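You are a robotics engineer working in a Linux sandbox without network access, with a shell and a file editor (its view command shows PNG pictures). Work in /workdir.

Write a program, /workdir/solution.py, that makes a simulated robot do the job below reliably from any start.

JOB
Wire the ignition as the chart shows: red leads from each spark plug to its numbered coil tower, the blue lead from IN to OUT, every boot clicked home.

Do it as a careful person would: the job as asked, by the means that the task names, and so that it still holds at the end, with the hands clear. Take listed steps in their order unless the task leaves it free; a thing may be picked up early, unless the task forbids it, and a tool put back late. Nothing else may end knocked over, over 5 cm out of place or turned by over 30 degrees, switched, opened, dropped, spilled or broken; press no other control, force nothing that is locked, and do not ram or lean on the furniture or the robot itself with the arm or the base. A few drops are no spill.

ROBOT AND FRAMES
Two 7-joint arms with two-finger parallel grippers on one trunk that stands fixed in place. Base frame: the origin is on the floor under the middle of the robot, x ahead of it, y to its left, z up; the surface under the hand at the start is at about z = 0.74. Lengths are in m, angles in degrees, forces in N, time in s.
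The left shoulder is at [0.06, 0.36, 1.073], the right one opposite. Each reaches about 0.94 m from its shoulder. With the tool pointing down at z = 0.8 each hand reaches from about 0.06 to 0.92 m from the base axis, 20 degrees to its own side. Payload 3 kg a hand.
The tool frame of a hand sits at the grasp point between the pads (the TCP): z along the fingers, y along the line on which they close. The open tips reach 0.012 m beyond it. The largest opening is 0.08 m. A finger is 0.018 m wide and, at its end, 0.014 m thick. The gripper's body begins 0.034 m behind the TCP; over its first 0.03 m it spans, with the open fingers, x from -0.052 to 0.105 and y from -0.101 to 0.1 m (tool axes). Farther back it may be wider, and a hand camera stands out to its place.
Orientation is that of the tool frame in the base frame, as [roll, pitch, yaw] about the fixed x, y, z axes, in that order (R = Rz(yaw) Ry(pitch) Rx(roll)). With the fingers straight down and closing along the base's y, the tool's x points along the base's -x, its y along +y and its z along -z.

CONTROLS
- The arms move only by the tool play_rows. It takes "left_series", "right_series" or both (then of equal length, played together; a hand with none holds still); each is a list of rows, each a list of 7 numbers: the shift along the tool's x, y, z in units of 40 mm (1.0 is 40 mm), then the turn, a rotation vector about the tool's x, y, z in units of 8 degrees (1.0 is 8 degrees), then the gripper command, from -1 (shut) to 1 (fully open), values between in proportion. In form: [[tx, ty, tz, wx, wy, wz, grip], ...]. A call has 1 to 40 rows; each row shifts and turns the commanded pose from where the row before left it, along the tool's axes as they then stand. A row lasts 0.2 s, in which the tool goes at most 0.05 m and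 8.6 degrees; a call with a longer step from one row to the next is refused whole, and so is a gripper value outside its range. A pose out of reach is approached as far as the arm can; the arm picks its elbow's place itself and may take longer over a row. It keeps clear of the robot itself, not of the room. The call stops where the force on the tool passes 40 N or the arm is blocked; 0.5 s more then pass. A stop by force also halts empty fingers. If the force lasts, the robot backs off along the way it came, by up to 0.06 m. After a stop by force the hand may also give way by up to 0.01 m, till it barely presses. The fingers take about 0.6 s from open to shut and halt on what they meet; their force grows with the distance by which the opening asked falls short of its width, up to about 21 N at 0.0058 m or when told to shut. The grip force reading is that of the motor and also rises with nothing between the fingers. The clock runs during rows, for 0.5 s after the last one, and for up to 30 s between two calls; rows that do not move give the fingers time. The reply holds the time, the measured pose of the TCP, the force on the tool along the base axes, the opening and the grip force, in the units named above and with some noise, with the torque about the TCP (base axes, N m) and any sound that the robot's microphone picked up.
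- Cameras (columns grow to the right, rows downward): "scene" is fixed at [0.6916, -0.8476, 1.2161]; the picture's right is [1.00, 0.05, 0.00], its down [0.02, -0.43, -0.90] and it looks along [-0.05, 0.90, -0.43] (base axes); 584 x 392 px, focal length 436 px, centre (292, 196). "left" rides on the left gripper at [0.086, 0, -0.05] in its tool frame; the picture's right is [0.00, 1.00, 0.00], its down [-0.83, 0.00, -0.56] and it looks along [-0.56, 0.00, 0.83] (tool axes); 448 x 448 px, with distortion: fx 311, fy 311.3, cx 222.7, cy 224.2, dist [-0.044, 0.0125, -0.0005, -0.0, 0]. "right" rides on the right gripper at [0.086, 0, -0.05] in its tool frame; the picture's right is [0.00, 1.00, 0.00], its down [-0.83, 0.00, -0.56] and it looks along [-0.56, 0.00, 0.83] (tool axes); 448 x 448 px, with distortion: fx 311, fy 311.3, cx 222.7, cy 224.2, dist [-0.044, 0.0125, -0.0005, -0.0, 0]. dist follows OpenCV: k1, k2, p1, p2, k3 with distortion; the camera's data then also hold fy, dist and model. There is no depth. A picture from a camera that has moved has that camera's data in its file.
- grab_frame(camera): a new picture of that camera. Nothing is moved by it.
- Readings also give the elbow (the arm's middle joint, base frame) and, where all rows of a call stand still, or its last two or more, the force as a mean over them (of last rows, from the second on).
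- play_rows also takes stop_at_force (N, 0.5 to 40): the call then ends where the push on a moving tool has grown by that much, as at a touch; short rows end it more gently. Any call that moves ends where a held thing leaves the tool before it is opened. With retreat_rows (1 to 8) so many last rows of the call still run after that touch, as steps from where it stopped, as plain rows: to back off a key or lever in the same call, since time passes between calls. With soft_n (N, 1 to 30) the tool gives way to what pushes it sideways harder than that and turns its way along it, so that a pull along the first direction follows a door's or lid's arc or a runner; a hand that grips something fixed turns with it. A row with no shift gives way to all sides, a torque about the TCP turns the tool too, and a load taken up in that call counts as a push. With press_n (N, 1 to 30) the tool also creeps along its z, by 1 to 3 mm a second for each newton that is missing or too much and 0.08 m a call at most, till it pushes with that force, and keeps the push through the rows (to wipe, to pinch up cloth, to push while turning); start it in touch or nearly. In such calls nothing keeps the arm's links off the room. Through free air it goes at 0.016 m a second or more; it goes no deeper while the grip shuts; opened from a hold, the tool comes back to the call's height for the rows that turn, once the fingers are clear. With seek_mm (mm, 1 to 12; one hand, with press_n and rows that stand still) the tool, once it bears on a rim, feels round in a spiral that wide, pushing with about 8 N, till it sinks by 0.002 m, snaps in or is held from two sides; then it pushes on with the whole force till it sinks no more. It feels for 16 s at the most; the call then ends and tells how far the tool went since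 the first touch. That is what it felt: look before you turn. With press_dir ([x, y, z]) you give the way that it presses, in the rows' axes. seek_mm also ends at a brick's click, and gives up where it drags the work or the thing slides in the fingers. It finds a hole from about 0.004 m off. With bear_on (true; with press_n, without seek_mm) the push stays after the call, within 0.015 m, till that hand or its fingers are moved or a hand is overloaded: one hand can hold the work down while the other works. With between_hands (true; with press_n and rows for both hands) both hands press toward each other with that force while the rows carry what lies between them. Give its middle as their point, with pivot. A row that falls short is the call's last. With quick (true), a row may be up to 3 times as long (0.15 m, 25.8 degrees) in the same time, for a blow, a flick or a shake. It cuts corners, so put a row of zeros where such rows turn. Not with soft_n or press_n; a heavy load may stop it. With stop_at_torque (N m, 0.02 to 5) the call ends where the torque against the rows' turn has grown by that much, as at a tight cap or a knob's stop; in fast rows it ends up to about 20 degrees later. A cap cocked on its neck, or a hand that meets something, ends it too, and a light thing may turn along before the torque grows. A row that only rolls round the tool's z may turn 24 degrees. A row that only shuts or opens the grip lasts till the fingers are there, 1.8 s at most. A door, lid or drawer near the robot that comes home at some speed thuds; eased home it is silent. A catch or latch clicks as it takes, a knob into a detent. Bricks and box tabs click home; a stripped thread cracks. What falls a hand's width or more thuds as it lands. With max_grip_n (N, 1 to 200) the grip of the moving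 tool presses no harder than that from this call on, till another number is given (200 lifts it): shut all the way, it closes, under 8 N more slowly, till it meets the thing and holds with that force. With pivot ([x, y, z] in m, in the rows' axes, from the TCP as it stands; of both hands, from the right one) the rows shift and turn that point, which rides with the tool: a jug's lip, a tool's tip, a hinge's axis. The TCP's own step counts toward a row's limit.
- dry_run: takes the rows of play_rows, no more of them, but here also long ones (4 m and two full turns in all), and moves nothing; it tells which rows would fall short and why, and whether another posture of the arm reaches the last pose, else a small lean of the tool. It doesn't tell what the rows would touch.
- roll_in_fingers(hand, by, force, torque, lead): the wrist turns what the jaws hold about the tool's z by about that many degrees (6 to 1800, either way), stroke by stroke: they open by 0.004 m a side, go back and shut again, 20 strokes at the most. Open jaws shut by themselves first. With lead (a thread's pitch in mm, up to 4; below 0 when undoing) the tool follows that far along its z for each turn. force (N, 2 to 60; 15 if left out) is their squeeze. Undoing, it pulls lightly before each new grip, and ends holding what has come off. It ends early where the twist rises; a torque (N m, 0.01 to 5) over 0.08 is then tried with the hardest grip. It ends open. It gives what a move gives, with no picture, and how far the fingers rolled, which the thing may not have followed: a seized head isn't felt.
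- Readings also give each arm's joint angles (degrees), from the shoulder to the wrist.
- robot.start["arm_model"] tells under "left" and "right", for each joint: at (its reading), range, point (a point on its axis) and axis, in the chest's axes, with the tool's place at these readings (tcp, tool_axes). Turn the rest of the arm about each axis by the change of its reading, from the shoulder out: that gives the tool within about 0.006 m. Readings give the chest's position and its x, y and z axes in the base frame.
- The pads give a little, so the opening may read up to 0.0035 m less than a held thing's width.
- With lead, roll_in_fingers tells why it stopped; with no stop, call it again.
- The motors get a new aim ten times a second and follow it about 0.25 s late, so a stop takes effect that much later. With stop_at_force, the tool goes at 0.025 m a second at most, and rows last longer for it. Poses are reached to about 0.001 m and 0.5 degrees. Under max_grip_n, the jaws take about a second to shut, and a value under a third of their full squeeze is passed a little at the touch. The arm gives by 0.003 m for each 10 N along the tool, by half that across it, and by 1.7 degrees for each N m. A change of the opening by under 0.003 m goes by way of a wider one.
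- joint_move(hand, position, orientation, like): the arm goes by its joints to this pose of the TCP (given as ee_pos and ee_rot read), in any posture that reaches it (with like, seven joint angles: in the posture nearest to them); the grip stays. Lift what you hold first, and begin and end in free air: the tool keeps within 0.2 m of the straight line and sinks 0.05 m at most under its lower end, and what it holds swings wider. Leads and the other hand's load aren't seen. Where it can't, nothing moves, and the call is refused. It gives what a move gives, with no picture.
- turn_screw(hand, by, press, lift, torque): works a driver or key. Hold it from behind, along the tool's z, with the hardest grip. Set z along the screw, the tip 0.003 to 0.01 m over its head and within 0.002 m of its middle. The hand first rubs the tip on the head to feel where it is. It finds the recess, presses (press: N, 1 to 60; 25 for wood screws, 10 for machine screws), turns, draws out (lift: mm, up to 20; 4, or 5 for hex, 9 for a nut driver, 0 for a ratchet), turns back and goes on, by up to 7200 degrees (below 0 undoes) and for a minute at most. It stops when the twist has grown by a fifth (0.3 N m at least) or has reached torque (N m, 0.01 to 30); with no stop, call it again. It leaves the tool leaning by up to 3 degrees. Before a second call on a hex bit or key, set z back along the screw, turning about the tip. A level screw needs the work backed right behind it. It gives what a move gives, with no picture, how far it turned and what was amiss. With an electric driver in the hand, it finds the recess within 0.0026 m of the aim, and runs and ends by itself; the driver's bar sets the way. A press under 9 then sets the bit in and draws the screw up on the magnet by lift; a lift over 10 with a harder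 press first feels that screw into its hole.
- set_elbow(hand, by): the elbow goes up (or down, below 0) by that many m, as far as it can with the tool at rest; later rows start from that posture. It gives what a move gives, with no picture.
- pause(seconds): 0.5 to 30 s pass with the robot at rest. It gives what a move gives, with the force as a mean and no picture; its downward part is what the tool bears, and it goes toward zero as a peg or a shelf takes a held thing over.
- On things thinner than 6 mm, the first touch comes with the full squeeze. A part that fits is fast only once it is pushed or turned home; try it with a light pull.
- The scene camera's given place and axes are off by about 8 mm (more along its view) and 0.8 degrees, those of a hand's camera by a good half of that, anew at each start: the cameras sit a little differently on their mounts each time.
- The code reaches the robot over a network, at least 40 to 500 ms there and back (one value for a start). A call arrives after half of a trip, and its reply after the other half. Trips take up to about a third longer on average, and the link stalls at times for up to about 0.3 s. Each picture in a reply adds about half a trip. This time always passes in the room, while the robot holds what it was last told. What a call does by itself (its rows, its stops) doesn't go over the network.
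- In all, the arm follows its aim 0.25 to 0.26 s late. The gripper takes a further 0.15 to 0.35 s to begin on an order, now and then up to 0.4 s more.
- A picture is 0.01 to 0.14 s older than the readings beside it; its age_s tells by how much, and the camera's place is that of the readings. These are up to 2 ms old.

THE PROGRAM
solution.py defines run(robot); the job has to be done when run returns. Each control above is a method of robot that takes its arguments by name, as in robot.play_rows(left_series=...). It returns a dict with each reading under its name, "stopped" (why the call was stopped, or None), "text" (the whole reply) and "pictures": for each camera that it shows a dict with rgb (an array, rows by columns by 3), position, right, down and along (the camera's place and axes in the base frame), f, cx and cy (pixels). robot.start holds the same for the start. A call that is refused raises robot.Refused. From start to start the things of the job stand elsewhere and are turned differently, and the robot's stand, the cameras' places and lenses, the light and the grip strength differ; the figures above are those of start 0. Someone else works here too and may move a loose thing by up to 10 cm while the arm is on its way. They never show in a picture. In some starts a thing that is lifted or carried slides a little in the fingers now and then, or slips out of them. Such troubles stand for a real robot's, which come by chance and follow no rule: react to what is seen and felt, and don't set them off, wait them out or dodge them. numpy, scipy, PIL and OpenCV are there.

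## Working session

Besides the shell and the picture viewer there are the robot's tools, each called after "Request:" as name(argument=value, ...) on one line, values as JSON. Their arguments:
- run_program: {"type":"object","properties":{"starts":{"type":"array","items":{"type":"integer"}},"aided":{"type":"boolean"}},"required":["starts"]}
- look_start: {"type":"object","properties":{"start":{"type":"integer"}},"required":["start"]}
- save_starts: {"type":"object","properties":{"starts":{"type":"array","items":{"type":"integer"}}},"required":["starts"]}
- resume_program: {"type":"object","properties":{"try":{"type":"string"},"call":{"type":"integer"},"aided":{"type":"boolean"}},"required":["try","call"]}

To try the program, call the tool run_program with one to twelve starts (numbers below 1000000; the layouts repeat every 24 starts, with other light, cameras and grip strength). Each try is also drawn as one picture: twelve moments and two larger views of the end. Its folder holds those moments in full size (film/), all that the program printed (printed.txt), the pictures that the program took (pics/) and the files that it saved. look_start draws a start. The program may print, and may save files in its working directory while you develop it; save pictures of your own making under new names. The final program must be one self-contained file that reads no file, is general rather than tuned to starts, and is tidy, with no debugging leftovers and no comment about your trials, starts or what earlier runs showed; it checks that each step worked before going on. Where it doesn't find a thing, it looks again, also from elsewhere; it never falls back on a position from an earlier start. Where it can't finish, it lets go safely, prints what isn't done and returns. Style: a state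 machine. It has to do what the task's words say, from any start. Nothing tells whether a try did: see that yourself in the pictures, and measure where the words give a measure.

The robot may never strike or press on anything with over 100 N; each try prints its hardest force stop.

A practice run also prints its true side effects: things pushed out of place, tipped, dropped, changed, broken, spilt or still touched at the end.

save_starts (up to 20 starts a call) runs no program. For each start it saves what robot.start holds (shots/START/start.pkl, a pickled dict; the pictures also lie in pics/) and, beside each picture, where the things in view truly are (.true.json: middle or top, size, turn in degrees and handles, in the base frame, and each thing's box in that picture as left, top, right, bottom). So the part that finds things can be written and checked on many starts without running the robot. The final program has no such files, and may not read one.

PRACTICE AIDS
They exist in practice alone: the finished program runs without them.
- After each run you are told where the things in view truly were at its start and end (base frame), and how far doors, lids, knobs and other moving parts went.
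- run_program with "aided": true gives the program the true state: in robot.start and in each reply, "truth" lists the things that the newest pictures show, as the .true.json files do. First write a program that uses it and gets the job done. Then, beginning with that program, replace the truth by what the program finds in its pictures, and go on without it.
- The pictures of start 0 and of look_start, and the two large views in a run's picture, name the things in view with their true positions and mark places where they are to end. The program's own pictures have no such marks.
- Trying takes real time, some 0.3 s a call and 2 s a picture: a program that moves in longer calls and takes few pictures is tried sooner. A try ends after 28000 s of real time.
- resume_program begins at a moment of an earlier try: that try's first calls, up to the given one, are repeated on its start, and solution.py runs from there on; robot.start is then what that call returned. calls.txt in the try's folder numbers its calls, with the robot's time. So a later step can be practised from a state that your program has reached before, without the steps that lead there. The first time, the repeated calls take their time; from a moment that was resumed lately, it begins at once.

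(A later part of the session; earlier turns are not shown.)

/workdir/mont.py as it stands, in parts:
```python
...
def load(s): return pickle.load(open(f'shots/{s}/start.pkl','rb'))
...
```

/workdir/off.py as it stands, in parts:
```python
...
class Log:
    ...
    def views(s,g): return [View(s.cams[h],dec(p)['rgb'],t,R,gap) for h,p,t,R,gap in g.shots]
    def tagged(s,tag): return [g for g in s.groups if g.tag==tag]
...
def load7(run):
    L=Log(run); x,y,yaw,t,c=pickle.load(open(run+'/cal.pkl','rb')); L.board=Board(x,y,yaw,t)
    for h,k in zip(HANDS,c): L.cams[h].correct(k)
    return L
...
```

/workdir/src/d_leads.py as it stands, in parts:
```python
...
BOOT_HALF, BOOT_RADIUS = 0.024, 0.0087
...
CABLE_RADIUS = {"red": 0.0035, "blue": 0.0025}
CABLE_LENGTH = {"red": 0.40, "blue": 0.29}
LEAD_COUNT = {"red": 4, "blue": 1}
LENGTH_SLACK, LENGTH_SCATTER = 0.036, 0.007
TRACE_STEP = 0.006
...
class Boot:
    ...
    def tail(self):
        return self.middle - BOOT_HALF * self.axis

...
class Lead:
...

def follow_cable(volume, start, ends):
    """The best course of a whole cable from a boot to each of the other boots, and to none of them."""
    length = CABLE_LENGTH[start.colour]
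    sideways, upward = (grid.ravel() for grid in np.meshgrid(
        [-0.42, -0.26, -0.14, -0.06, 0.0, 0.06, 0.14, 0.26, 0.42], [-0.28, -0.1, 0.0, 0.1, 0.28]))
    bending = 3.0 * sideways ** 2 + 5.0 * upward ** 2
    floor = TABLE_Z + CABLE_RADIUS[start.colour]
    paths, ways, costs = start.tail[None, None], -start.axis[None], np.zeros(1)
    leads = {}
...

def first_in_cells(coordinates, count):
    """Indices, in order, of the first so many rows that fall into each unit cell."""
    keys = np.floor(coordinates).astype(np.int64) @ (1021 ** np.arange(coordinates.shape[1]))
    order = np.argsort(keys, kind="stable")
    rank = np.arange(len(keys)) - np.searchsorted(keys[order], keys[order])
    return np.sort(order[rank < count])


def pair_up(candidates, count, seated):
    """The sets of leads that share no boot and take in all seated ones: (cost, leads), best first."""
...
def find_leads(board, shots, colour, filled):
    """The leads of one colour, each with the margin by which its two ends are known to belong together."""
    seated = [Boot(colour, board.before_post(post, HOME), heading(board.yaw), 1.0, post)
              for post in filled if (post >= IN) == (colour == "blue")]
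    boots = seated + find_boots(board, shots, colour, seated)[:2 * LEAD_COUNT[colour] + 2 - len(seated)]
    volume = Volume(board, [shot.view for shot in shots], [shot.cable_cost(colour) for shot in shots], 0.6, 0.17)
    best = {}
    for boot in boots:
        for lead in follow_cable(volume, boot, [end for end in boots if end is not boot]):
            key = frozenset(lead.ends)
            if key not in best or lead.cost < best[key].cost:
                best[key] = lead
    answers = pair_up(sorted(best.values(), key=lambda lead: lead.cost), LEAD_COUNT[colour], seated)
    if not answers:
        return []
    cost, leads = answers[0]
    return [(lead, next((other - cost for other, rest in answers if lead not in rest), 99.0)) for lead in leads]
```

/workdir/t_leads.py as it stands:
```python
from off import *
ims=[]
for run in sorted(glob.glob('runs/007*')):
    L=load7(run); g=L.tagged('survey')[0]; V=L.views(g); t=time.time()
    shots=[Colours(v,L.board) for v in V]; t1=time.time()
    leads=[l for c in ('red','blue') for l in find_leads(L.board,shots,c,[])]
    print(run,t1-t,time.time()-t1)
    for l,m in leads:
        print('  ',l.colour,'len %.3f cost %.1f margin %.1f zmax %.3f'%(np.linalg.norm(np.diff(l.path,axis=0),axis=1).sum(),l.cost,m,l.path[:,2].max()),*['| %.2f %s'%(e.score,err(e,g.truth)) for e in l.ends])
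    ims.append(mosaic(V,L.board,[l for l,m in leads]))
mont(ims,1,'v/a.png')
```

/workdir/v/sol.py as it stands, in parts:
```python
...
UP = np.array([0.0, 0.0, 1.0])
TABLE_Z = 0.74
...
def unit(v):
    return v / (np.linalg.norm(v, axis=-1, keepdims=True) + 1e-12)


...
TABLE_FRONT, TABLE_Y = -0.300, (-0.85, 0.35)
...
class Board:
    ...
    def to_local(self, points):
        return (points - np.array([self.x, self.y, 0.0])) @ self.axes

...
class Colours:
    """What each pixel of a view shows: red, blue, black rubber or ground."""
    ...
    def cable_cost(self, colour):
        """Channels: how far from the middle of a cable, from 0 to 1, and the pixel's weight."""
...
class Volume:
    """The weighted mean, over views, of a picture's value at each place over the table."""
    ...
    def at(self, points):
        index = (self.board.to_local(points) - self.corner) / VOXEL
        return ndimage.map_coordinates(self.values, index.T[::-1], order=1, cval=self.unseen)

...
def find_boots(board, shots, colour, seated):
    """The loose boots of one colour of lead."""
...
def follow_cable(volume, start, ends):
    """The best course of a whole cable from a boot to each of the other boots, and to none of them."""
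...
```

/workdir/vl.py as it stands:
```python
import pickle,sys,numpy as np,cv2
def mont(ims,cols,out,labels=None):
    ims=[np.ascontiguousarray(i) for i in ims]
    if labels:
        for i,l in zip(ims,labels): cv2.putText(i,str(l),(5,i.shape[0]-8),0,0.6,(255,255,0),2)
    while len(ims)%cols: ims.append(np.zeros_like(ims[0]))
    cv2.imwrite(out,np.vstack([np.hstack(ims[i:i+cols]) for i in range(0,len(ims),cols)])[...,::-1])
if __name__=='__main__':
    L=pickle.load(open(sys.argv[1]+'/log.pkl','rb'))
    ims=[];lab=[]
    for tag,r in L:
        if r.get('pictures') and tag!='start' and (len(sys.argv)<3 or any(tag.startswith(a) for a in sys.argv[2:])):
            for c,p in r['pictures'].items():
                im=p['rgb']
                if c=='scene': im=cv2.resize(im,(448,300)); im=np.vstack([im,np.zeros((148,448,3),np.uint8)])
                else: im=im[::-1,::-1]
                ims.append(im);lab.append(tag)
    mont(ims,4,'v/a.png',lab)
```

View /workdir/v/a.png

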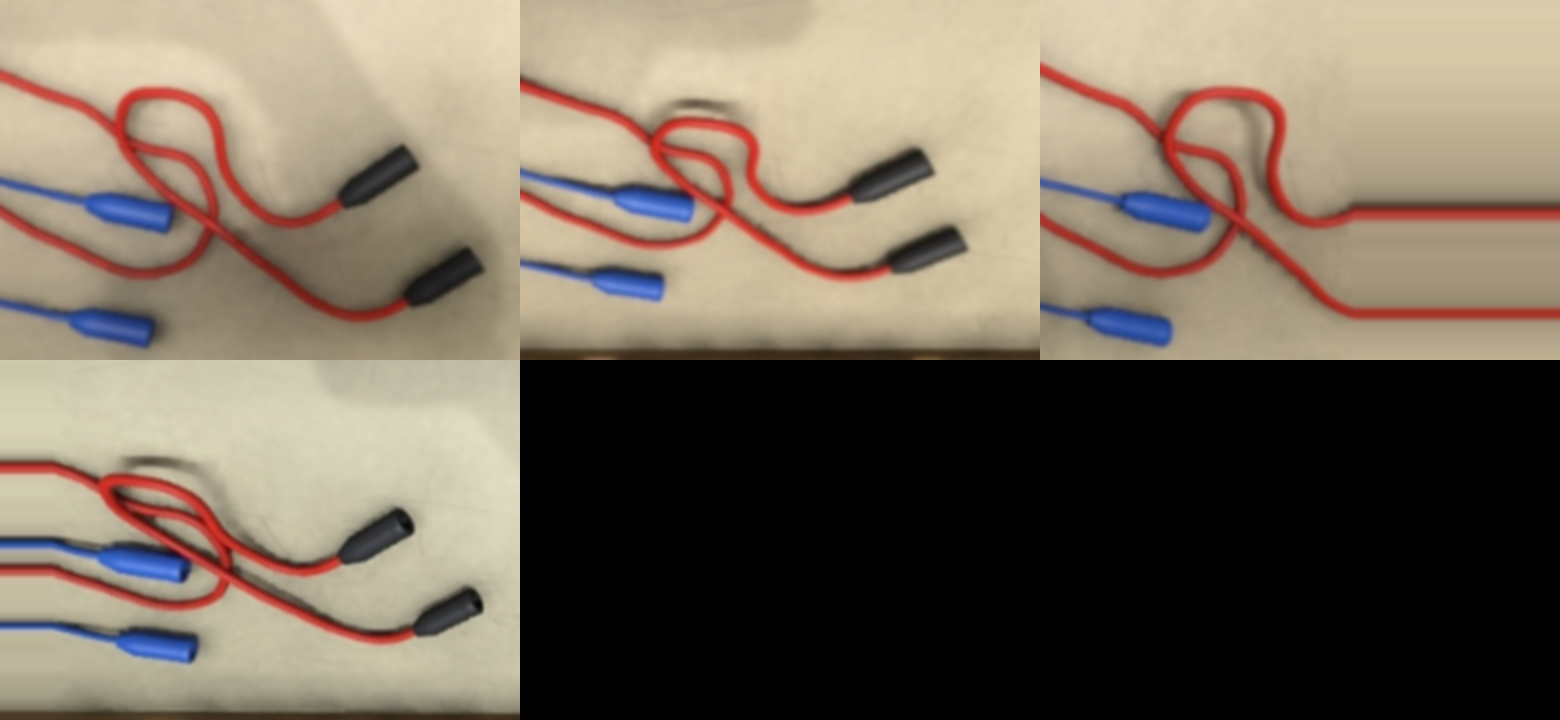

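```bash
cd /workdir && cat > t8.py <<'E'
from off import *
L=load7('runs/007_start8'); g=L.tagged('survey')[0]; V=L.views(g)
shots=[Colours(v,L.board) for v in V]
boots=find_boots(L.board,shots,'red',[])
vol=Volume(L.board,V,[s.cable_cost('red') for s in shots],0.6,0.17)
for i in (0,4,7):
    l=min(follow_cable(vol,boots[i],[e for e in boots if e is not boots[i]]),key=lambda l:l.cost)
    d=unit(np.diff(l.path,axis=0)); b=np.degrees(np.arccos(np.clip((d[1:]*d[:-1]).sum(1),-1,1)))
    print(i,l.cost); print(' '.join('%d'%v for v in (l.path[:,0]*1000))); print(' '.join('%d'%v for v in (l.path[:,1]*1000)));print(' '.join('%d'%v for v in (l.path[:,2]*1000-740))); print(' '.join('%d'%v for v in vol.at(l.path)*10)); print(' '.join('%d'%v for v in b))
print(boots[3].tail)
E
python t8.py
```

```text
0 28.180072235125298
585 588 591 594 597 599 602 604 606 608 610 612 614 616 619 622 626 630 634 639 644 649 654 659 663 667 671 674 678 681 685 688 692 696 700 704 708 711 714 718 722 726 729 733 736 739 741 742 742 741 740 738 736 734 731 729 725 722 718 714 710 706 701 697 693 688 684 680
-275 -270 -264 -259 -254 -248 -243 -237 -232 -226 -220 -215 -209 -204 -198 -193 -188 -184 -180 -176 -173 -170 -166 -162 -159 -154 -150 -145 -140 -135 -130 -125 -120 -116 -111 -107 -102 -98 -93 -88 -83 -79 -74 -69 -64 -59 -53 -47 -41 -35 -30 -24 -18 -13 -7 -2 2 7 11 15 19 23 27 31 35 39 42 46
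8 8 7 6 6 5 5 4 4 4 4 4 4 4 4 4 4 4 4 4 4 4 4 4 4 5 5 6 6 7 8 8 8 8 8 8 8 8 8 8 7 7 7 6 6 6 6 6 7 7 8 8 9 10 10 11 12 13 14 15 17 19 20 22 24 26 27 29
4 1 1 1 2 2 1 1 1 2 2 2 2 2 2 2 2 1 1 0 0 0 1 1 1 1 2 2 1 1 0 0 1 1 1 1 1 1 1 1 1 1 1 1 1 2 1 1 0 1 1 1 2 5 4 4 4 4 4 4 4 5 6 7 8 8 8 9
0 3 0 0 3 0 6 0 0 0 0 3 3 3 7 3 7 0 7 3 7 0 0 9 7 3 0 3 0 5 0 3 0 3 3 3 3 3 3 0 6 0 3 6 7 15 7 7 3 3 3 3 3 0 9 3 3 3 5 3 0 0 0 0 0 0
4 38.25989203026891
673 676 679 682 684 685 685 684 681 677 673 669 666 662 659 656 652 649 647 646 644 643 641 638 634 630 626 622 619 616 614 612 610 608 606 604 601 599 596 593 591 588 586 583 580 577 574 571 568 565 562 560 557 555 552 549 547 544 541 538 535 533 531 528 526 524 522 520
-54 -59 -64 -69 -75 -81 -87 -93 -98 -103 -107 -112 -116 -121 -126 -131 -136 -142 -147 -153 -159 -165 -170 -176 -180 -185 -189 -193 -198 -204 -209 -215 -221 -226 -232 -237 -243 -248 -254 -259 -264 -269 -274 -279 -283 -288 -292 -297 -302 -306 -311 -315 -319 -323 -327 -331 -335 -338 -341 -343 -345 -347 -349 -350 -352 -354 -356 -357
8 8 8 8 8 7 6 6 5 5 4 4 3 3 3 3 3 3 3 3 3 3 3 3 3 3 3 3 4 4 5 5 5 5 5 5 5 6 6 8 9 12 14 16 19 21 23 26 28 31 34 37 40 44 48 52 56 60 64 69 74 79 84 89 95 100 105 111
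4 1 1 1 0 1 1 1 1 1 2 3 5 7 7 3 2 2 2 2 1 1 0 0 1 1 1 1 2 2 2 2 2 2 1 1 2 2 1 1 2 2 4 4 4 4 4 4 4 5 6 8 8 8 8 8 8 8 8 8 8 8 8 8 8 8 7 7
3 3 9 7 14 7 14 14 0 0 3 4 4 3 0 3 7 7 0 0 0 14 7 7 0 3 9 7 3 3 5 0 0 3 0 6 3 6 5 6 0 0 3 0 0 0 0 5 0 6 0 6 0 0 0 6 3 9 5 5 0 0 0 3 0 0
7 28.324750609654185
733 736 739 741 742 742 741 740 738 736 733 729 726 722 718 714 710 706 702 699 695 691 688 684 680 677 674 670 667 663 659 654 649 644 638 634 630 626 622 619 616 614 612 610 608 606 604 601 599 596 593 591 588 585 582 579 576 573 571 568 565 563 560 557 555 553 551 548
-14 -19 -24 -30 -36 -42 -48 -54 -59 -65 -70 -75 -80 -84 -89 -93 -98 -102 -107 -111 -116 -121 -126 -130 -135 -140 -145 -150 -154 -159 -163 -167 -171 -173 -176 -180 -184 -188 -193 -198 -204 -209 -215 -220 -226 -232 -237 -243 -248 -253 -259 -264 -269 -274 -278 -283 -287 -292 -297 -302 -307 -311 -315 -319 -323 -327 -331 -335
8 8 8 8 8 8 7 6 6 5 5 5 5 5 6 7 7 8 8 9 9 9 9 8 7 7 6 6 5 5 4 3 3 3 3 3 3 3 3 4 4 5 5 5 5 5 5 5 6 6 8 9 12 14 16 19 21 23 26 28 30 33 36 40 44 48 52 56
4 1 1 1 1 0 1 1 1 1 1 1 1 1 1 1 1 1 1 1 1 1 0 0 0 1 2 1 1 1 1 1 1 0 0 0 1 2 1 2 2 2 2 2 2 1 1 1 2 1 1 2 2 4 4 4 4 4 4 4 5 5 8 8 8 8 8 8
3 7 14 9 7 3 3 3 15 3 0 3 5 3 3 0 0 0 6 0 5 3 3 3 0 3 0 3 3 3 8 8 3 14 7 3 3 6 7 3 3 5 0 0 3 0 6 3 6 5 6 0 3 0 0 0 3 0 0 5 6 5 3 0 0 0
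[ 0.6502 -0.3074  0.7487]
```

```bash
cd /workdir && python - <<'E'
s=open('src/d_leads.py').read()
a=s.index('def follow_cable'); b=s.index('def first_in_cells')
new='''class Trails:
    """The likely courses of the cable that leaves a boot, grown step by step to its whole length."""

    def __init__(self, volume, boot):
        self.boot = boot
        self.steps = round(CABLE_LENGTH[boot.colour] / TRACE_STEP)
        turns = np.concatenate([size * np.exp(2j * np.pi * np.arange(count) / count)
                                for size, count in ((0.0, 1), (0.07, 4), (0.16, 8), (0.29, 8), (0.45, 12))])
        points, ways, costs = boot.tail[None], -boot.axis[None], np.zeros(1)
        self.layers = [(points, ways, costs, np.zeros(1, int))]
        for _ in range(self.steps + 3):
            level = unit(np.cross(UP + 1e-3, ways))
            options = unit(ways[:, None] + level[:, None] * turns.real[:, None]
                           + np.cross(ways, level)[:, None] * turns.imag[:, None])
            reached = (points[:, None] + TRACE_STEP * options).reshape(-1, 3)
            over_table = volume.board.to_local(reached)[:, 0] > TABLE_FRONT
            reached[over_table, 2] = np.maximum(reached[over_table, 2], TABLE_Z + CABLE_RADIUS[boot.colour])
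            misfit = volume.at(reached)
            totals = (costs[:, None] + 3.0 * np.abs(turns) ** 2).ravel() + misfit
            rank = totals + 10.0 * np.maximum(misfit - 0.5, 0.0)
            keep = np.flatnonzero((rank < rank.min() + 14.0) & (misfit < max(0.8, misfit.min() + 0.1)))
            keep = keep[np.argsort(rank[keep])]
            options = unit(reached[keep] - points[keep // len(turns)])
            chosen = first_in_cells(np.hstack([reached[keep] / 0.004, options / 0.25]), 1)
            chosen = chosen[first_in_cells(np.hstack([reached[keep][chosen] / 0.016, options[chosen] / 0.5]), 3)][:450]
            keep = keep[chosen]
            points, ways, costs = reached[keep], options[chosen], totals[keep]
            self.layers.append((points, ways, costs, keep // len(turns)))

    def path(self, step, index):
        points = []
        for layer in self.layers[step::-1]:
            points.append(layer[0][index])
            index = layer[3][index]
        return np.array(points[::-1])

    def meeting(self, other):
        """The best lead of the right length that joins these trails to another boot's."""
        best = (np.inf,)
        for step, extra in product(range(4, self.steps - 3, 5), range(-3, 4)):
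            points, ways, costs, _ = self.layers[step]
            far_step = self.steps - step + extra
            far_points, far_ways, far_costs, _ = other.layers[far_step]
            gaps, nearest = cKDTree(np.hstack([far_points / 0.005, -far_ways / 0.45])).query(
                np.hstack([points / 0.005, ways / 0.45]), k=4, distance_upper_bound=3.0)
            totals = costs[:, None] + np.append(far_costs, 0.0)[nearest] + gaps ** 2
            totals += (extra * TRACE_STEP / LENGTH_SCATTER) ** 2
            index = np.unravel_index(np.argmin(totals), totals.shape)
            best = min(best, (totals[index], step, index[0], far_step, nearest[index]))
        if np.isinf(best[0]):
            return []
        path = np.vstack([self.path(*best[1:3]), other.path(*best[3:])[-2::-1]])
        return [Lead((self.boot, other.boot), path, float(best[0]))]

    def loose_ends(self):
        """Leads whose second boot isn't seen."""
        points, ways, costs, _ = self.layers[self.steps]
        return [Lead((self.boot, Boot(self.boot.colour, points[k] + BOOT_HALF * ways[k], ways[k])),
                     self.path(self.steps, k), float(costs[k]) + 9.0) for k in first_in_cells(points / 0.04, 1)[:4]]


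'''
s=s[:a]+new+s[b:]
a=s.index('    best = {}\n'); b=s.index('    if not answers')
s=s[:a]+'''    trails = [Trails(volume, boot) for boot in boots]
    candidates = [lead for a, b in combinations(trails, 2) for lead in a.meeting(b)]
    candidates += [lead for trail in trails for lead in trail.loose_ends()]
    answers = pair_up(sorted(candidates, key=lambda lead: lead.cost), LEAD_COUNT[colour], seated)
'''+s[b:]
s=s.replace('"blue": 0.29}','"blue": 0.296}').replace('LENGTH_SLACK, LENGTH_SCATTER = 0.036, 0.007','LENGTH_SCATTER = 0.007')
open('src/d_leads.py','w').write(s)
E
python t_leads.py
```

```text
runs/007_start0 0.18722319602966309 6.661816120147705
   red len 0.401 cost 11.7 margin 9.0 zmax 0.752 | 0.98 [-0.9  0.5 -0.3] -0 0 | 0.94 [-0.3  0.2 -1.3] 1 2
   red len 0.403 cost 14.4 margin 8.5 zmax 0.749 | 0.90 [-1.6 -0.3 -0.3] -0 0 | 0.90 [-0.4 -0.3 -0.3] 0 0
   red len 0.400 cost 15.0 margin 9.2 zmax 0.749 | 0.98 [-0.6 -0.6 -0.3] 0 0 | 0.95 [-0.9 -0.4 -0.3] -1 0
   red len 0.401 cost 18.4 margin 9.3 zmax 0.749 | 0.90 [-0.9 -0.2 -0.3] 1 0 | 0.73 [-1.3 -0.  -0.3] 1 0
   blue len 0.296 cost 16.1 margin 8.5 zmax 0.760 | 0.85 [ 0.5 -0.8 -0.3] -1 0 | 0.84 [ 0.2 -0.7 -0.3] -0 0
runs/007_start15 0.12717199325561523 6.310189485549927
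   red len 0.401 cost 13.4 margin 9.2 zmax 0.750 | 0.97 [-0.7  0.1 -0.3] 0 0 | 0.95 [-0.7 -0.1 -0.3] -0 0
   red len 0.403 cost 13.5 margin 9.0 zmax 0.749 | 1.03 [-0.2 -0.4 -0.3] -1 0 | 0.95 [-1.1 -0.4 -0.3] -1 0
   red len 0.400 cost 14.1 margin 9.3 zmax 0.749 | 0.99 [-0.4  0.2 -0.3] 0 0 | 0.95 [-0.   0.2 -0.3] -1 1
   red len 0.402 cost 23.3 margin 0.0 zmax 0.760 | 0.63 [-1.1  0.7 -0.3] -0 0 | 0.00 [ 3.   3.3 -6.2] 4 -4
   blue len 0.297 cost 12.4 margin 8.6 zmax 0.749 | 0.98 [ 0.4 -0.2 -0.3] -0 0 | 0.97 [-0.8 -1.  -0.3] -1 0
runs/007_start4 0.11307525634765625 6.547422409057617
   red len 0.400 cost 13.8 margin 9.4 zmax 0.749 | 0.99 [-0.6  0.3 -0.3] -1 0 | 0.94 [-1.1  0.6 -0.3] -1 0
   red len 0.404 cost 14.4 margin 8.6 zmax 0.756 | 0.96 [ 0.2 -0.  -0.3] 1 0 | 0.94 [-0.2  0.7 -0.3] 0 0
   red len 0.402 cost 15.2 margin 9.1 zmax 0.749 | 0.92 [-0.7  0.5 -0.3] 1 0 | 0.91 [-0.4  0.9 -0.3] 1 0
   red len 0.401 cost 18.3 margin 9.1 zmax 0.749 | 0.92 [-1.   0.8 -0.3] -0 0 | 0.90 [-1.3  1.4 -0.3] 0 0
   blue len 0.298 cost 19.6 margin 7.8 zmax 0.749 | 0.92 [-0.9 -0.7 -0.3] -1 0 | 0.86 [-0.7 -1.2 -0.3] -1 0
runs/007_start8 0.11263847351074219 6.565652370452881
   red len 0.403 cost 11.0 margin 8.8 zmax 0.749 | 0.96 [-1.9  0.7 -0.3] 1 0 | 0.95 [-0.8 -0.4 -0.3] -2 0
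   red len 0.403 cost 11.3 margin 8.2 zmax 0.749 | 0.99 [-0.6 -0.  -0.3] 0 0 | 0.99 [-0.2  0.8 -0.3] -0 0
   red len 0.402 cost 16.8 margin 9.5 zmax 0.749 | 1.00 [-0.8 -0.7 -0.3] 1 0 | 0.98 [-0.6  0.2 -0.3] 0 0
   red len 0.403 cost 16.8 margin 9.6 zmax 0.767 | 0.97 [-1.  -0.5 -0.3] -0 0 | 0.90 [-1.  -0.6 -0.3] 0 0
   blue len 0.296 cost 13.2 margin 8.9 zmax 0.749 | 1.01 [-0.7 -0.6 -0.3] -1 0 | 0.96 [-0.5 -1.5 -0.3] -0 0
```

```bash
cd /workdir && python - <<'E'
import pickle
for s in (0,3,7,12,20):
    d=pickle.load(open(f'shots/{s}/start.pkl','rb')); print([ (k,d[k]) for k in d if 'chest' in k], d['arm_model']['left']['point'][0], d['left_ee_pos'],d['right_ee_pos'],d['left_ee_rot'])
print(list(d))
L=pickle.load(open('runs/006_start1/log.pkl','rb'))
for t,r in L:
    if r.get('stopped') or r.get('heard'): print(t,r.get('stopped'),r.get('heard'),r.get('left_ft_force'),r.get('left_grasp_force'))
E
cat runs/006_start1/printed.txt | tail -60 | cut -c1-170
```

```text
[('chest position', [0.0, 0.0002, 1.0729]), ('chest axes', [[1.0, 0.0, 0.0], [0.0, 1.0, 0.0], [0.0, 0.0, 1.0]])] [0.06, 0.36, 0.0] [0.5797, 0.2122, 1.0274] [0.6305, -0.2713, 1.114] [180.0, 0.0, 180.0]
[('chest position', [-0.0, -0.0001, 1.073]), ('chest axes', [[1.0, 0.0, 0.0], [0.0, 1.0, 0.0], [0.0, 0.0, 1.0]])] [0.06, 0.36, 0.0] [0.4793, 0.2482, 1.1052] [0.5425, -0.2837, 1.0711] [-180.0, 0.0, 180.0]
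[('chest position', [-0.0001, -0.0001, 1.0732]), ('chest axes', [[1.0, 0.0, 0.0], [0.0, 1.0, 0.0], [0.0, 0.0, 1.0]])] [0.06, 0.36, 0.0] [0.622, 0.2347, 1.0244] [0.5442, -0.2443, 1.0582] [180.0, 0.0, 180.0]
[('chest position', [-0.0, -0.0, 1.073]), ('chest axes', [[1.0, 0.0, 0.0], [0.0, 1.0, 0.0], [0.0, 0.0, 1.0]])] [0.06, 0.36, 0.0] [0.5407, 0.1725, 1.0294] [0.6077, -0.3402, 1.0779] [180.0, 0.0, 180.0]
[('chest position', [0.0001, 0.0001, 1.0731]), ('chest axes', [[1.0, 0.0, 0.0], [0.0, 1.0, 0.0], [0.0, 0.0, 1.0]])] [0.06, 0.36, 0.0] [0.658, 0.2271, 1.0392] [0.5479, -0.1747, 1.1007] [-180.0, 0.0, 180.0]
['stopped', 'text', 't', 'left_ee_pos', 'left_ee_rot', 'left_ft_force', 'left_moment', 'left_finger_gap', 'left_grasp_force', 'left_joint angles', 'left_elbow', 'right_ee_pos', 'right_ee_rot', 'right_ft_force', 'right_moment', 'right_finger_gap', 'right_grasp_force', 'right_joint angles', 'right_elbow', 'chest position', 'chest axes', 'pictures', 'arm_model']
 stopped in row 4 (right hand): the force on the tool changed by as much as was asked; the commanded pose now lies on the row's line, as far along as the tool got None [-0.2, 0.0, -0.6] 0.1
 stopped in row 5 (right hand): the force on the tool changed by as much as was asked; the commanded pose now lies on the row's line, as far along as the tool got None [0.8, 0.1, 0.0] 0.0
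 stopped in row 4 (right hand): the force on the tool changed by as much as was asked; the commanded pose now lies on the row's line, as far along as the tool got None [-0.6, -0.2, 0.1] 0.0
 None snap [1.0, -0.4, 0.0] 0.0
 None pop [-0.4, -0.8, 0.1] 0.1
 right t 32.0 at [ 0.7577 -0.1299  0.8013] err mm [-0.3  0.   0.8] deg 0.36 None F [-0.4, 0.3, -0.7] gap 0.0173 [] real 1.2
### out tcp [ 0.7577 -0.1299  0.8013] boot [0.756, -0.13, 0.793] [-1.7 -0.1 -8.3] -1.0 94 F [-0.4, 0.3, -0.7] 0.0173 21.1  None
 right t 33.0 at [ 0.7579 -0.1368  0.8041] err mm [-0.1 -1.  -0.7] deg 0.46 None F [0.1, 1.0, -0.6] gap 0.0173 [] real 1.1
 right t 33.9 at [ 0.7634 -0.1343  0.805 ] err mm [0.4 1.5 0.2] deg 0.32 None F [-0.5, 0.3, -0.6] gap 0.0173 [] real 1.0
 right t 35.6 at [ 0.7798 -0.1347  0.802 ] err mm [-3.2  1.1 -2.8] deg 0.38 None F [-5.3, 3.3, -3.3] gap 0.0173 [] real 2.1
### (0, 3) tcp [ 0.7798 -0.1347  0.802 ] boot [0.778, -0.135, 0.794] [-1.8 -0.3 -8. ] -1.0 94 F [-5.3, 3.3, -3.3] 0.0173 21.0  None
 right t 36.9 at [ 0.7602 -0.1367  0.8068] err mm [ 2.2 -2.   4.8] deg 0.56 None F [-0.1, 0.0, 0.2] gap 0.0173 [] real 1.2
### out tcp [ 0.7602 -0.1367  0.8068] boot [0.758, -0.137, 0.799] [-2.2 -0.3 -7.8] 0.0 95 F [-0.1, 0.0, 0.2] 0.0173 21.5  None
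 right t 37.7 at [ 0.7585 -0.1361  0.8053] err mm [ 0.5 -0.3 -1.5] deg 0.28 None F [0.1, 0.3, -0.2] gap 0.0173 [] real 0.8
 right t 38.6 at [ 0.7623 -0.1359  0.8071] err mm [-0.7 -0.1  0.3] deg 0.61 None F [0.3, 0.1, -0.4] gap 0.0173 [] real 0.8
 right t 40.3 at [ 0.7708 -0.1352  0.8074] err mm [-12.2   0.6   0.6] deg 0.15 stopped in row 5 (right hand): the force on the tool changed by as much as was asked; the c
### (0, 5) tcp [ 0.7708 -0.1352  0.8074] boot [0.769, -0.135, 0.8] [-1.8  0.2 -7.4] -1.0 94 F [-2.0, -0.6, 1.4] 0.0173 20.8  the force on the tool changed by as much as  
 right t 41.4 at [ 0.7587 -0.135   0.8078] err mm [0.7 0.2 0.4] deg 0.15 None F [0.4, 1.0, 0.7] gap 0.0173 [] real 1.1
### out tcp [ 0.7587 -0.135   0.8078] boot [0.757, -0.135, 0.8] [-1.7  0.  -7.8] -1.0 94 F [0.4, 1.0, 0.7] 0.0173 21.1  None
 right t 42.2 at [ 0.7574 -0.1363  0.7986] err mm [-0.6 -0.5 -0.2] deg 0.15 None F [0.9, -0.6, 0.8] gap 0.0173 [] real 0.9
 right t 43.1 at [ 0.7625 -0.1359  0.7974] err mm [-0.5 -0.1 -1.4] deg 0.12 None F [-1.1, 0.6, 0.1] gap 0.0173 [] real 0.9
 right t 45.0 at [ 0.7817 -0.1345  0.8008] err mm [-1.3  1.3  2. ] deg 0.41 None F [-2.5, 2.6, 2.1] gap 0.0173 [] real 2.1
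### (0, -3) tcp [ 0.7817 -0.1345  0.8008] boot [0.78, -0.134, 0.793] [-1.7  0.5 -7.8] 0.0 94 F [-2.5, 2.6, 2.1] 0.0173 20.5  None
 right t 46.2 at [ 0.7592 -0.1352  0.8012] err mm [ 1.2 -0.7  0.4] deg 0.32 None F [0.2, 0.4, -0.4] gap 0.0173 [] real 1.4
### out tcp [ 0.7592 -0.1352  0.8012] boot [0.757, -0.135, 0.793] [-2.2  0.2 -8.2] -1.0 94 F [0.2, 0.4, -0.4] 0.0173 20.6  None
 right t 47.1 at [ 0.7565 -0.1359  0.7961] err mm [-1.5 -0.1 -0.7] deg 0.28 None F [0.3, -0.3, 0.5] gap 0.0173 [] real 1.2
 right t 48.0 at [ 0.7639 -0.1359  0.7977] err mm [ 0.9 -0.1  0.9] deg 0.32 None F [-0.6, -0.1, -0.2] gap 0.0173 [] real 0.9
 right t 49.5 at [ 0.7718 -0.1354  0.795 ] err mm [-11.2   0.4  -1.8] deg 0.36 stopped in row 4 (right hand): the force on the tool changed by as much as was asked; the c
### (0, -5) tcp [ 0.7718 -0.1354  0.795 ] boot [0.77, -0.135, 0.787] [-1.8  0.4 -8. ] 0.0 99 F [-0.1, -0.4, -0.9] 0.0173 21.5  the force on the tool changed by as much as
 right t 50.6 at [ 0.7586 -0.1356  0.7951] err mm [ 0.6 -0.2  0.1] deg 0.42 None F [0.3, -0.2, -0.3] gap 0.0173 [] real 1.3
### out tcp [ 0.7586 -0.1356  0.7951] boot [0.756, -0.136, 0.787] [-2.6 -0.4 -8.1] 0.0 99 F [0.3, -0.2, -0.3] 0.0173 21.0  None
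 right t 51.5 at [ 0.7572 -0.1363  0.8015] err mm [-0.8 -0.5 -0.3] deg 0.27 None F [0.0, -0.7, -1.1] gap 0.0173 [] real 0.9
 right t 52.4 at [ 0.7641 -0.1366  0.8031] err mm [ 1.1 -0.8  1.3] deg 0.27 None F [-0.9, 0.0, 0.4] gap 0.0173 [] real 1.3
look pre 1.0
 right t 54.5 at [ 0.7802 -0.1346  0.8002] err mm [-2.8  1.2 -1.6] deg 0.58 None F [-2.5, 1.8, -1.5] gap 0.0173 [] real 1.9
### in tcp [ 0.7802 -0.1346  0.8002] boot [0.778, -0.135, 0.792] [-2.2 -0.4 -8.2] 1.0 99 F [-2.5, 1.8, -1.5] 0.0173 21.1  None
### 0 tcp [ 0.7816 -0.1348  0.7998] boot [0.779, -0.135, 0.792] [-2.6 -0.2 -7.8] 1.0 99 F [-2.3, 1.4, -2.5] 0.0173 21.3  None
### 1 tcp [ 0.7836 -0.1347  0.8002] boot [0.781, -0.135, 0.792] [-2.6 -0.3 -8.2] 1.0 99 F [-1.4, 2.1, -1.5] 0.0173 21.0  None
### 2 tcp [ 0.7842 -0.1345  0.7999] boot [0.782, -0.135, 0.792] [-2.2 -0.5 -7.9] 1.0 99 F [-1.0, 2.4, -3.2] 0.0173 21.2  None
### 3 tcp [ 0.785  -0.1347  0.8   ] boot [0.783, -0.135, 0.792] [-2.  -0.3 -8. ] 0.0 99 F [-1.4, 1.1, -2.5] 0.0173 21.1  None
### 4 tcp [ 0.7865 -0.1347  0.8   ] boot [0.784, -0.135, 0.792] [-2.5 -0.3 -8. ] 1.0 99 F [-2.4, 2.5, -2.9] 0.0173 21.0  None
### 5 tcp [ 0.7873 -0.1346  0.8001] boot [0.785, -0.134, 0.792] [-2.3  0.6 -8.1] 1.0 99 F [-1.6, 2.0, -2.5] 0.0173 20.8  None
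### 6 tcp [ 0.7889 -0.1344  0.8001] boot [0.786, -0.134, 0.792] [-2.9  0.4 -8.1] 0.0 99 F [-3.3, 1.1, -3.6] 0.0173 21.2  None
### 7 tcp [ 0.7893 -0.1343  0.8001] boot [0.787, -0.134, 0.792] [-2.3  0.3 -8.1] 0.0 99 F [-3.2, 1.9, -2.5] 0.0173 21.3  None
### 8 tcp [ 0.7901 -0.1344  0.8001] boot [0.788, -0.134, 0.792] [-2.1  0.4 -8.1] 1.0 99 F [-3.8, 2.1, -5.1] 0.0173 20.8  None
### 9 tcp [ 0.7905 -0.1344  0.8002] boot [0.788, -0.134, 0.792] [-2.5  0.4 -8.2] 1.0 98 F [-8.3, 1.5, -3.1] 0.0173 20.5  None
### 10 tcp [ 0.7905 -0.1344  0.8002] boot [0.788, -0.134, 0.792] [-2.5  0.4 -8.2] 1.0 98 F [-10.0, 1.6, -0.3] 0.0173 21.0  None
### 11 tcp [ 0.7906 -0.1343  0.8004] boot [0.788, -0.134, 0.792] [-2.6  0.3 -8.4] 1.0 98 F [-14.3, 1.1, -0.3] 0.0173 20.9  None
### 12 tcp [ 0.7917 -0.1342  0.8013] boot [0.788, -0.134, 0.793] [-3.7  0.2 -8.3] 1.0 95 F [-17.1, 0.9, 1.0] 0.0174 21.1  None
### 13 tcp [ 0.7921 -0.134   0.8013] boot [0.788, -0.134, 0.794] [-4.1  0.  -7.3] 0.0 93 F [-20.8, -0.5, 2.7] 0.0174 21.1  snap
look in 0.7
### 0 tcp [ 0.7921 -0.1339  0.8013] boot [0.788, -0.134, 0.794] [-4.1 -0.1 -7.3] 0.0 93 F [-14.3, -1.4, 2.0] 0.0173 21.4  None
### -1 tcp [ 0.7921 -0.134   0.8013] boot [0.788, -0.134, 0.794] [-4.1  0.  -7.3] 0.0 93 F [-10.4, 0.9, 1.0] 0.0173 21.3  None
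### -2 tcp [ 0.792  -0.134   0.8013] boot [0.788, -0.134, 0.794] [-4.   0.  -7.3] 0.0 93 F [-9.7, 2.0, -0.4] 0.0173 20.5  None
### -3 tcp [ 0.792  -0.134   0.8013] boot [0.788, -0.134, 0.794] [-4.   0.  -7.3] 0.0 93 F [-2.7, 2.9, -1.7] 0.0173 20.8  None
### -4 tcp [ 0.792  -0.134   0.8016] boot [0.788, -0.134, 0.794] [-4.   0.  -7.6] 0.0 92 F [-0.8, 4.0, -2.3] 0.0173 21.4  None
### -5 tcp [ 0.7922 -0.1341  0.802 ] boot [0.788, -0.134, 0.795] [-4.2  0.1 -7. ] 0.0 91 F [0.6, 3.4, -2.4] 0.0174 20.9  None
### -6 tcp [ 0.7922 -0.1341  0.802 ] boot [0.788, -0.134, 0.795] [-4.2  0.1 -7. ] 0.0 91 F [1.1, 3.0, -1.4] 0.0174 20.7  None
### -7 tcp [ 0.7921 -0.1341  0.8023] boot [0.788, -0.134, 0.795] [-4.1  0.1 -7.3] 0.0 90 F [8.5, 3.8, -2.1] 0.0174 21.3  None
### -8 tcp [ 0.7877 -0.1346  0.802 ] boot [0.784, -0.135, 0.795] [-3.7 -0.4 -7. ] 0.0 90 F [0.5, 0.2, 1.0] 0.0173 21.1  pop
### -9 tcp [ 0.7869 -0.1345  0.8019] boot [0.783, -0.134, 0.795] [-3.9  0.5 -6.9] 0.0 90 F [-0.6, 1.6, 1.0] 0.0173 20.9  None
### -10 tcp [ 0.7856 -0.1343  0.802 ] boot [0.782, -0.135, 0.795] [-3.6 -0.7 -7. ] 0.0 90 F [-1.0, 0.5, -0.6] 0.0173 21.0  None
### -11 tcp [ 0.7841 -0.1348  0.8021] boot [0.781, -0.135, 0.795] [-3.1 -0.2 -7.1] 0.0 90 F [-0.3, 0.8, -0.9] 0.0173 21.2  None
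### -12 tcp [ 0.784  -0.1348  0.8019] boot [0.78, -0.135, 0.795] [-4.  -0.2 -6.9] 0.0 90 F [0.9, 1.9, 1.0] 0.0173 21.2  None
### -13 tcp [ 0.7833 -0.1349  0.8021] boot [0.78, -0.135, 0.795] [-3.3 -0.1 -7.1] 0.0 90 F [1.3, 2.0, 1.3] 0.0174 21.5  None
```

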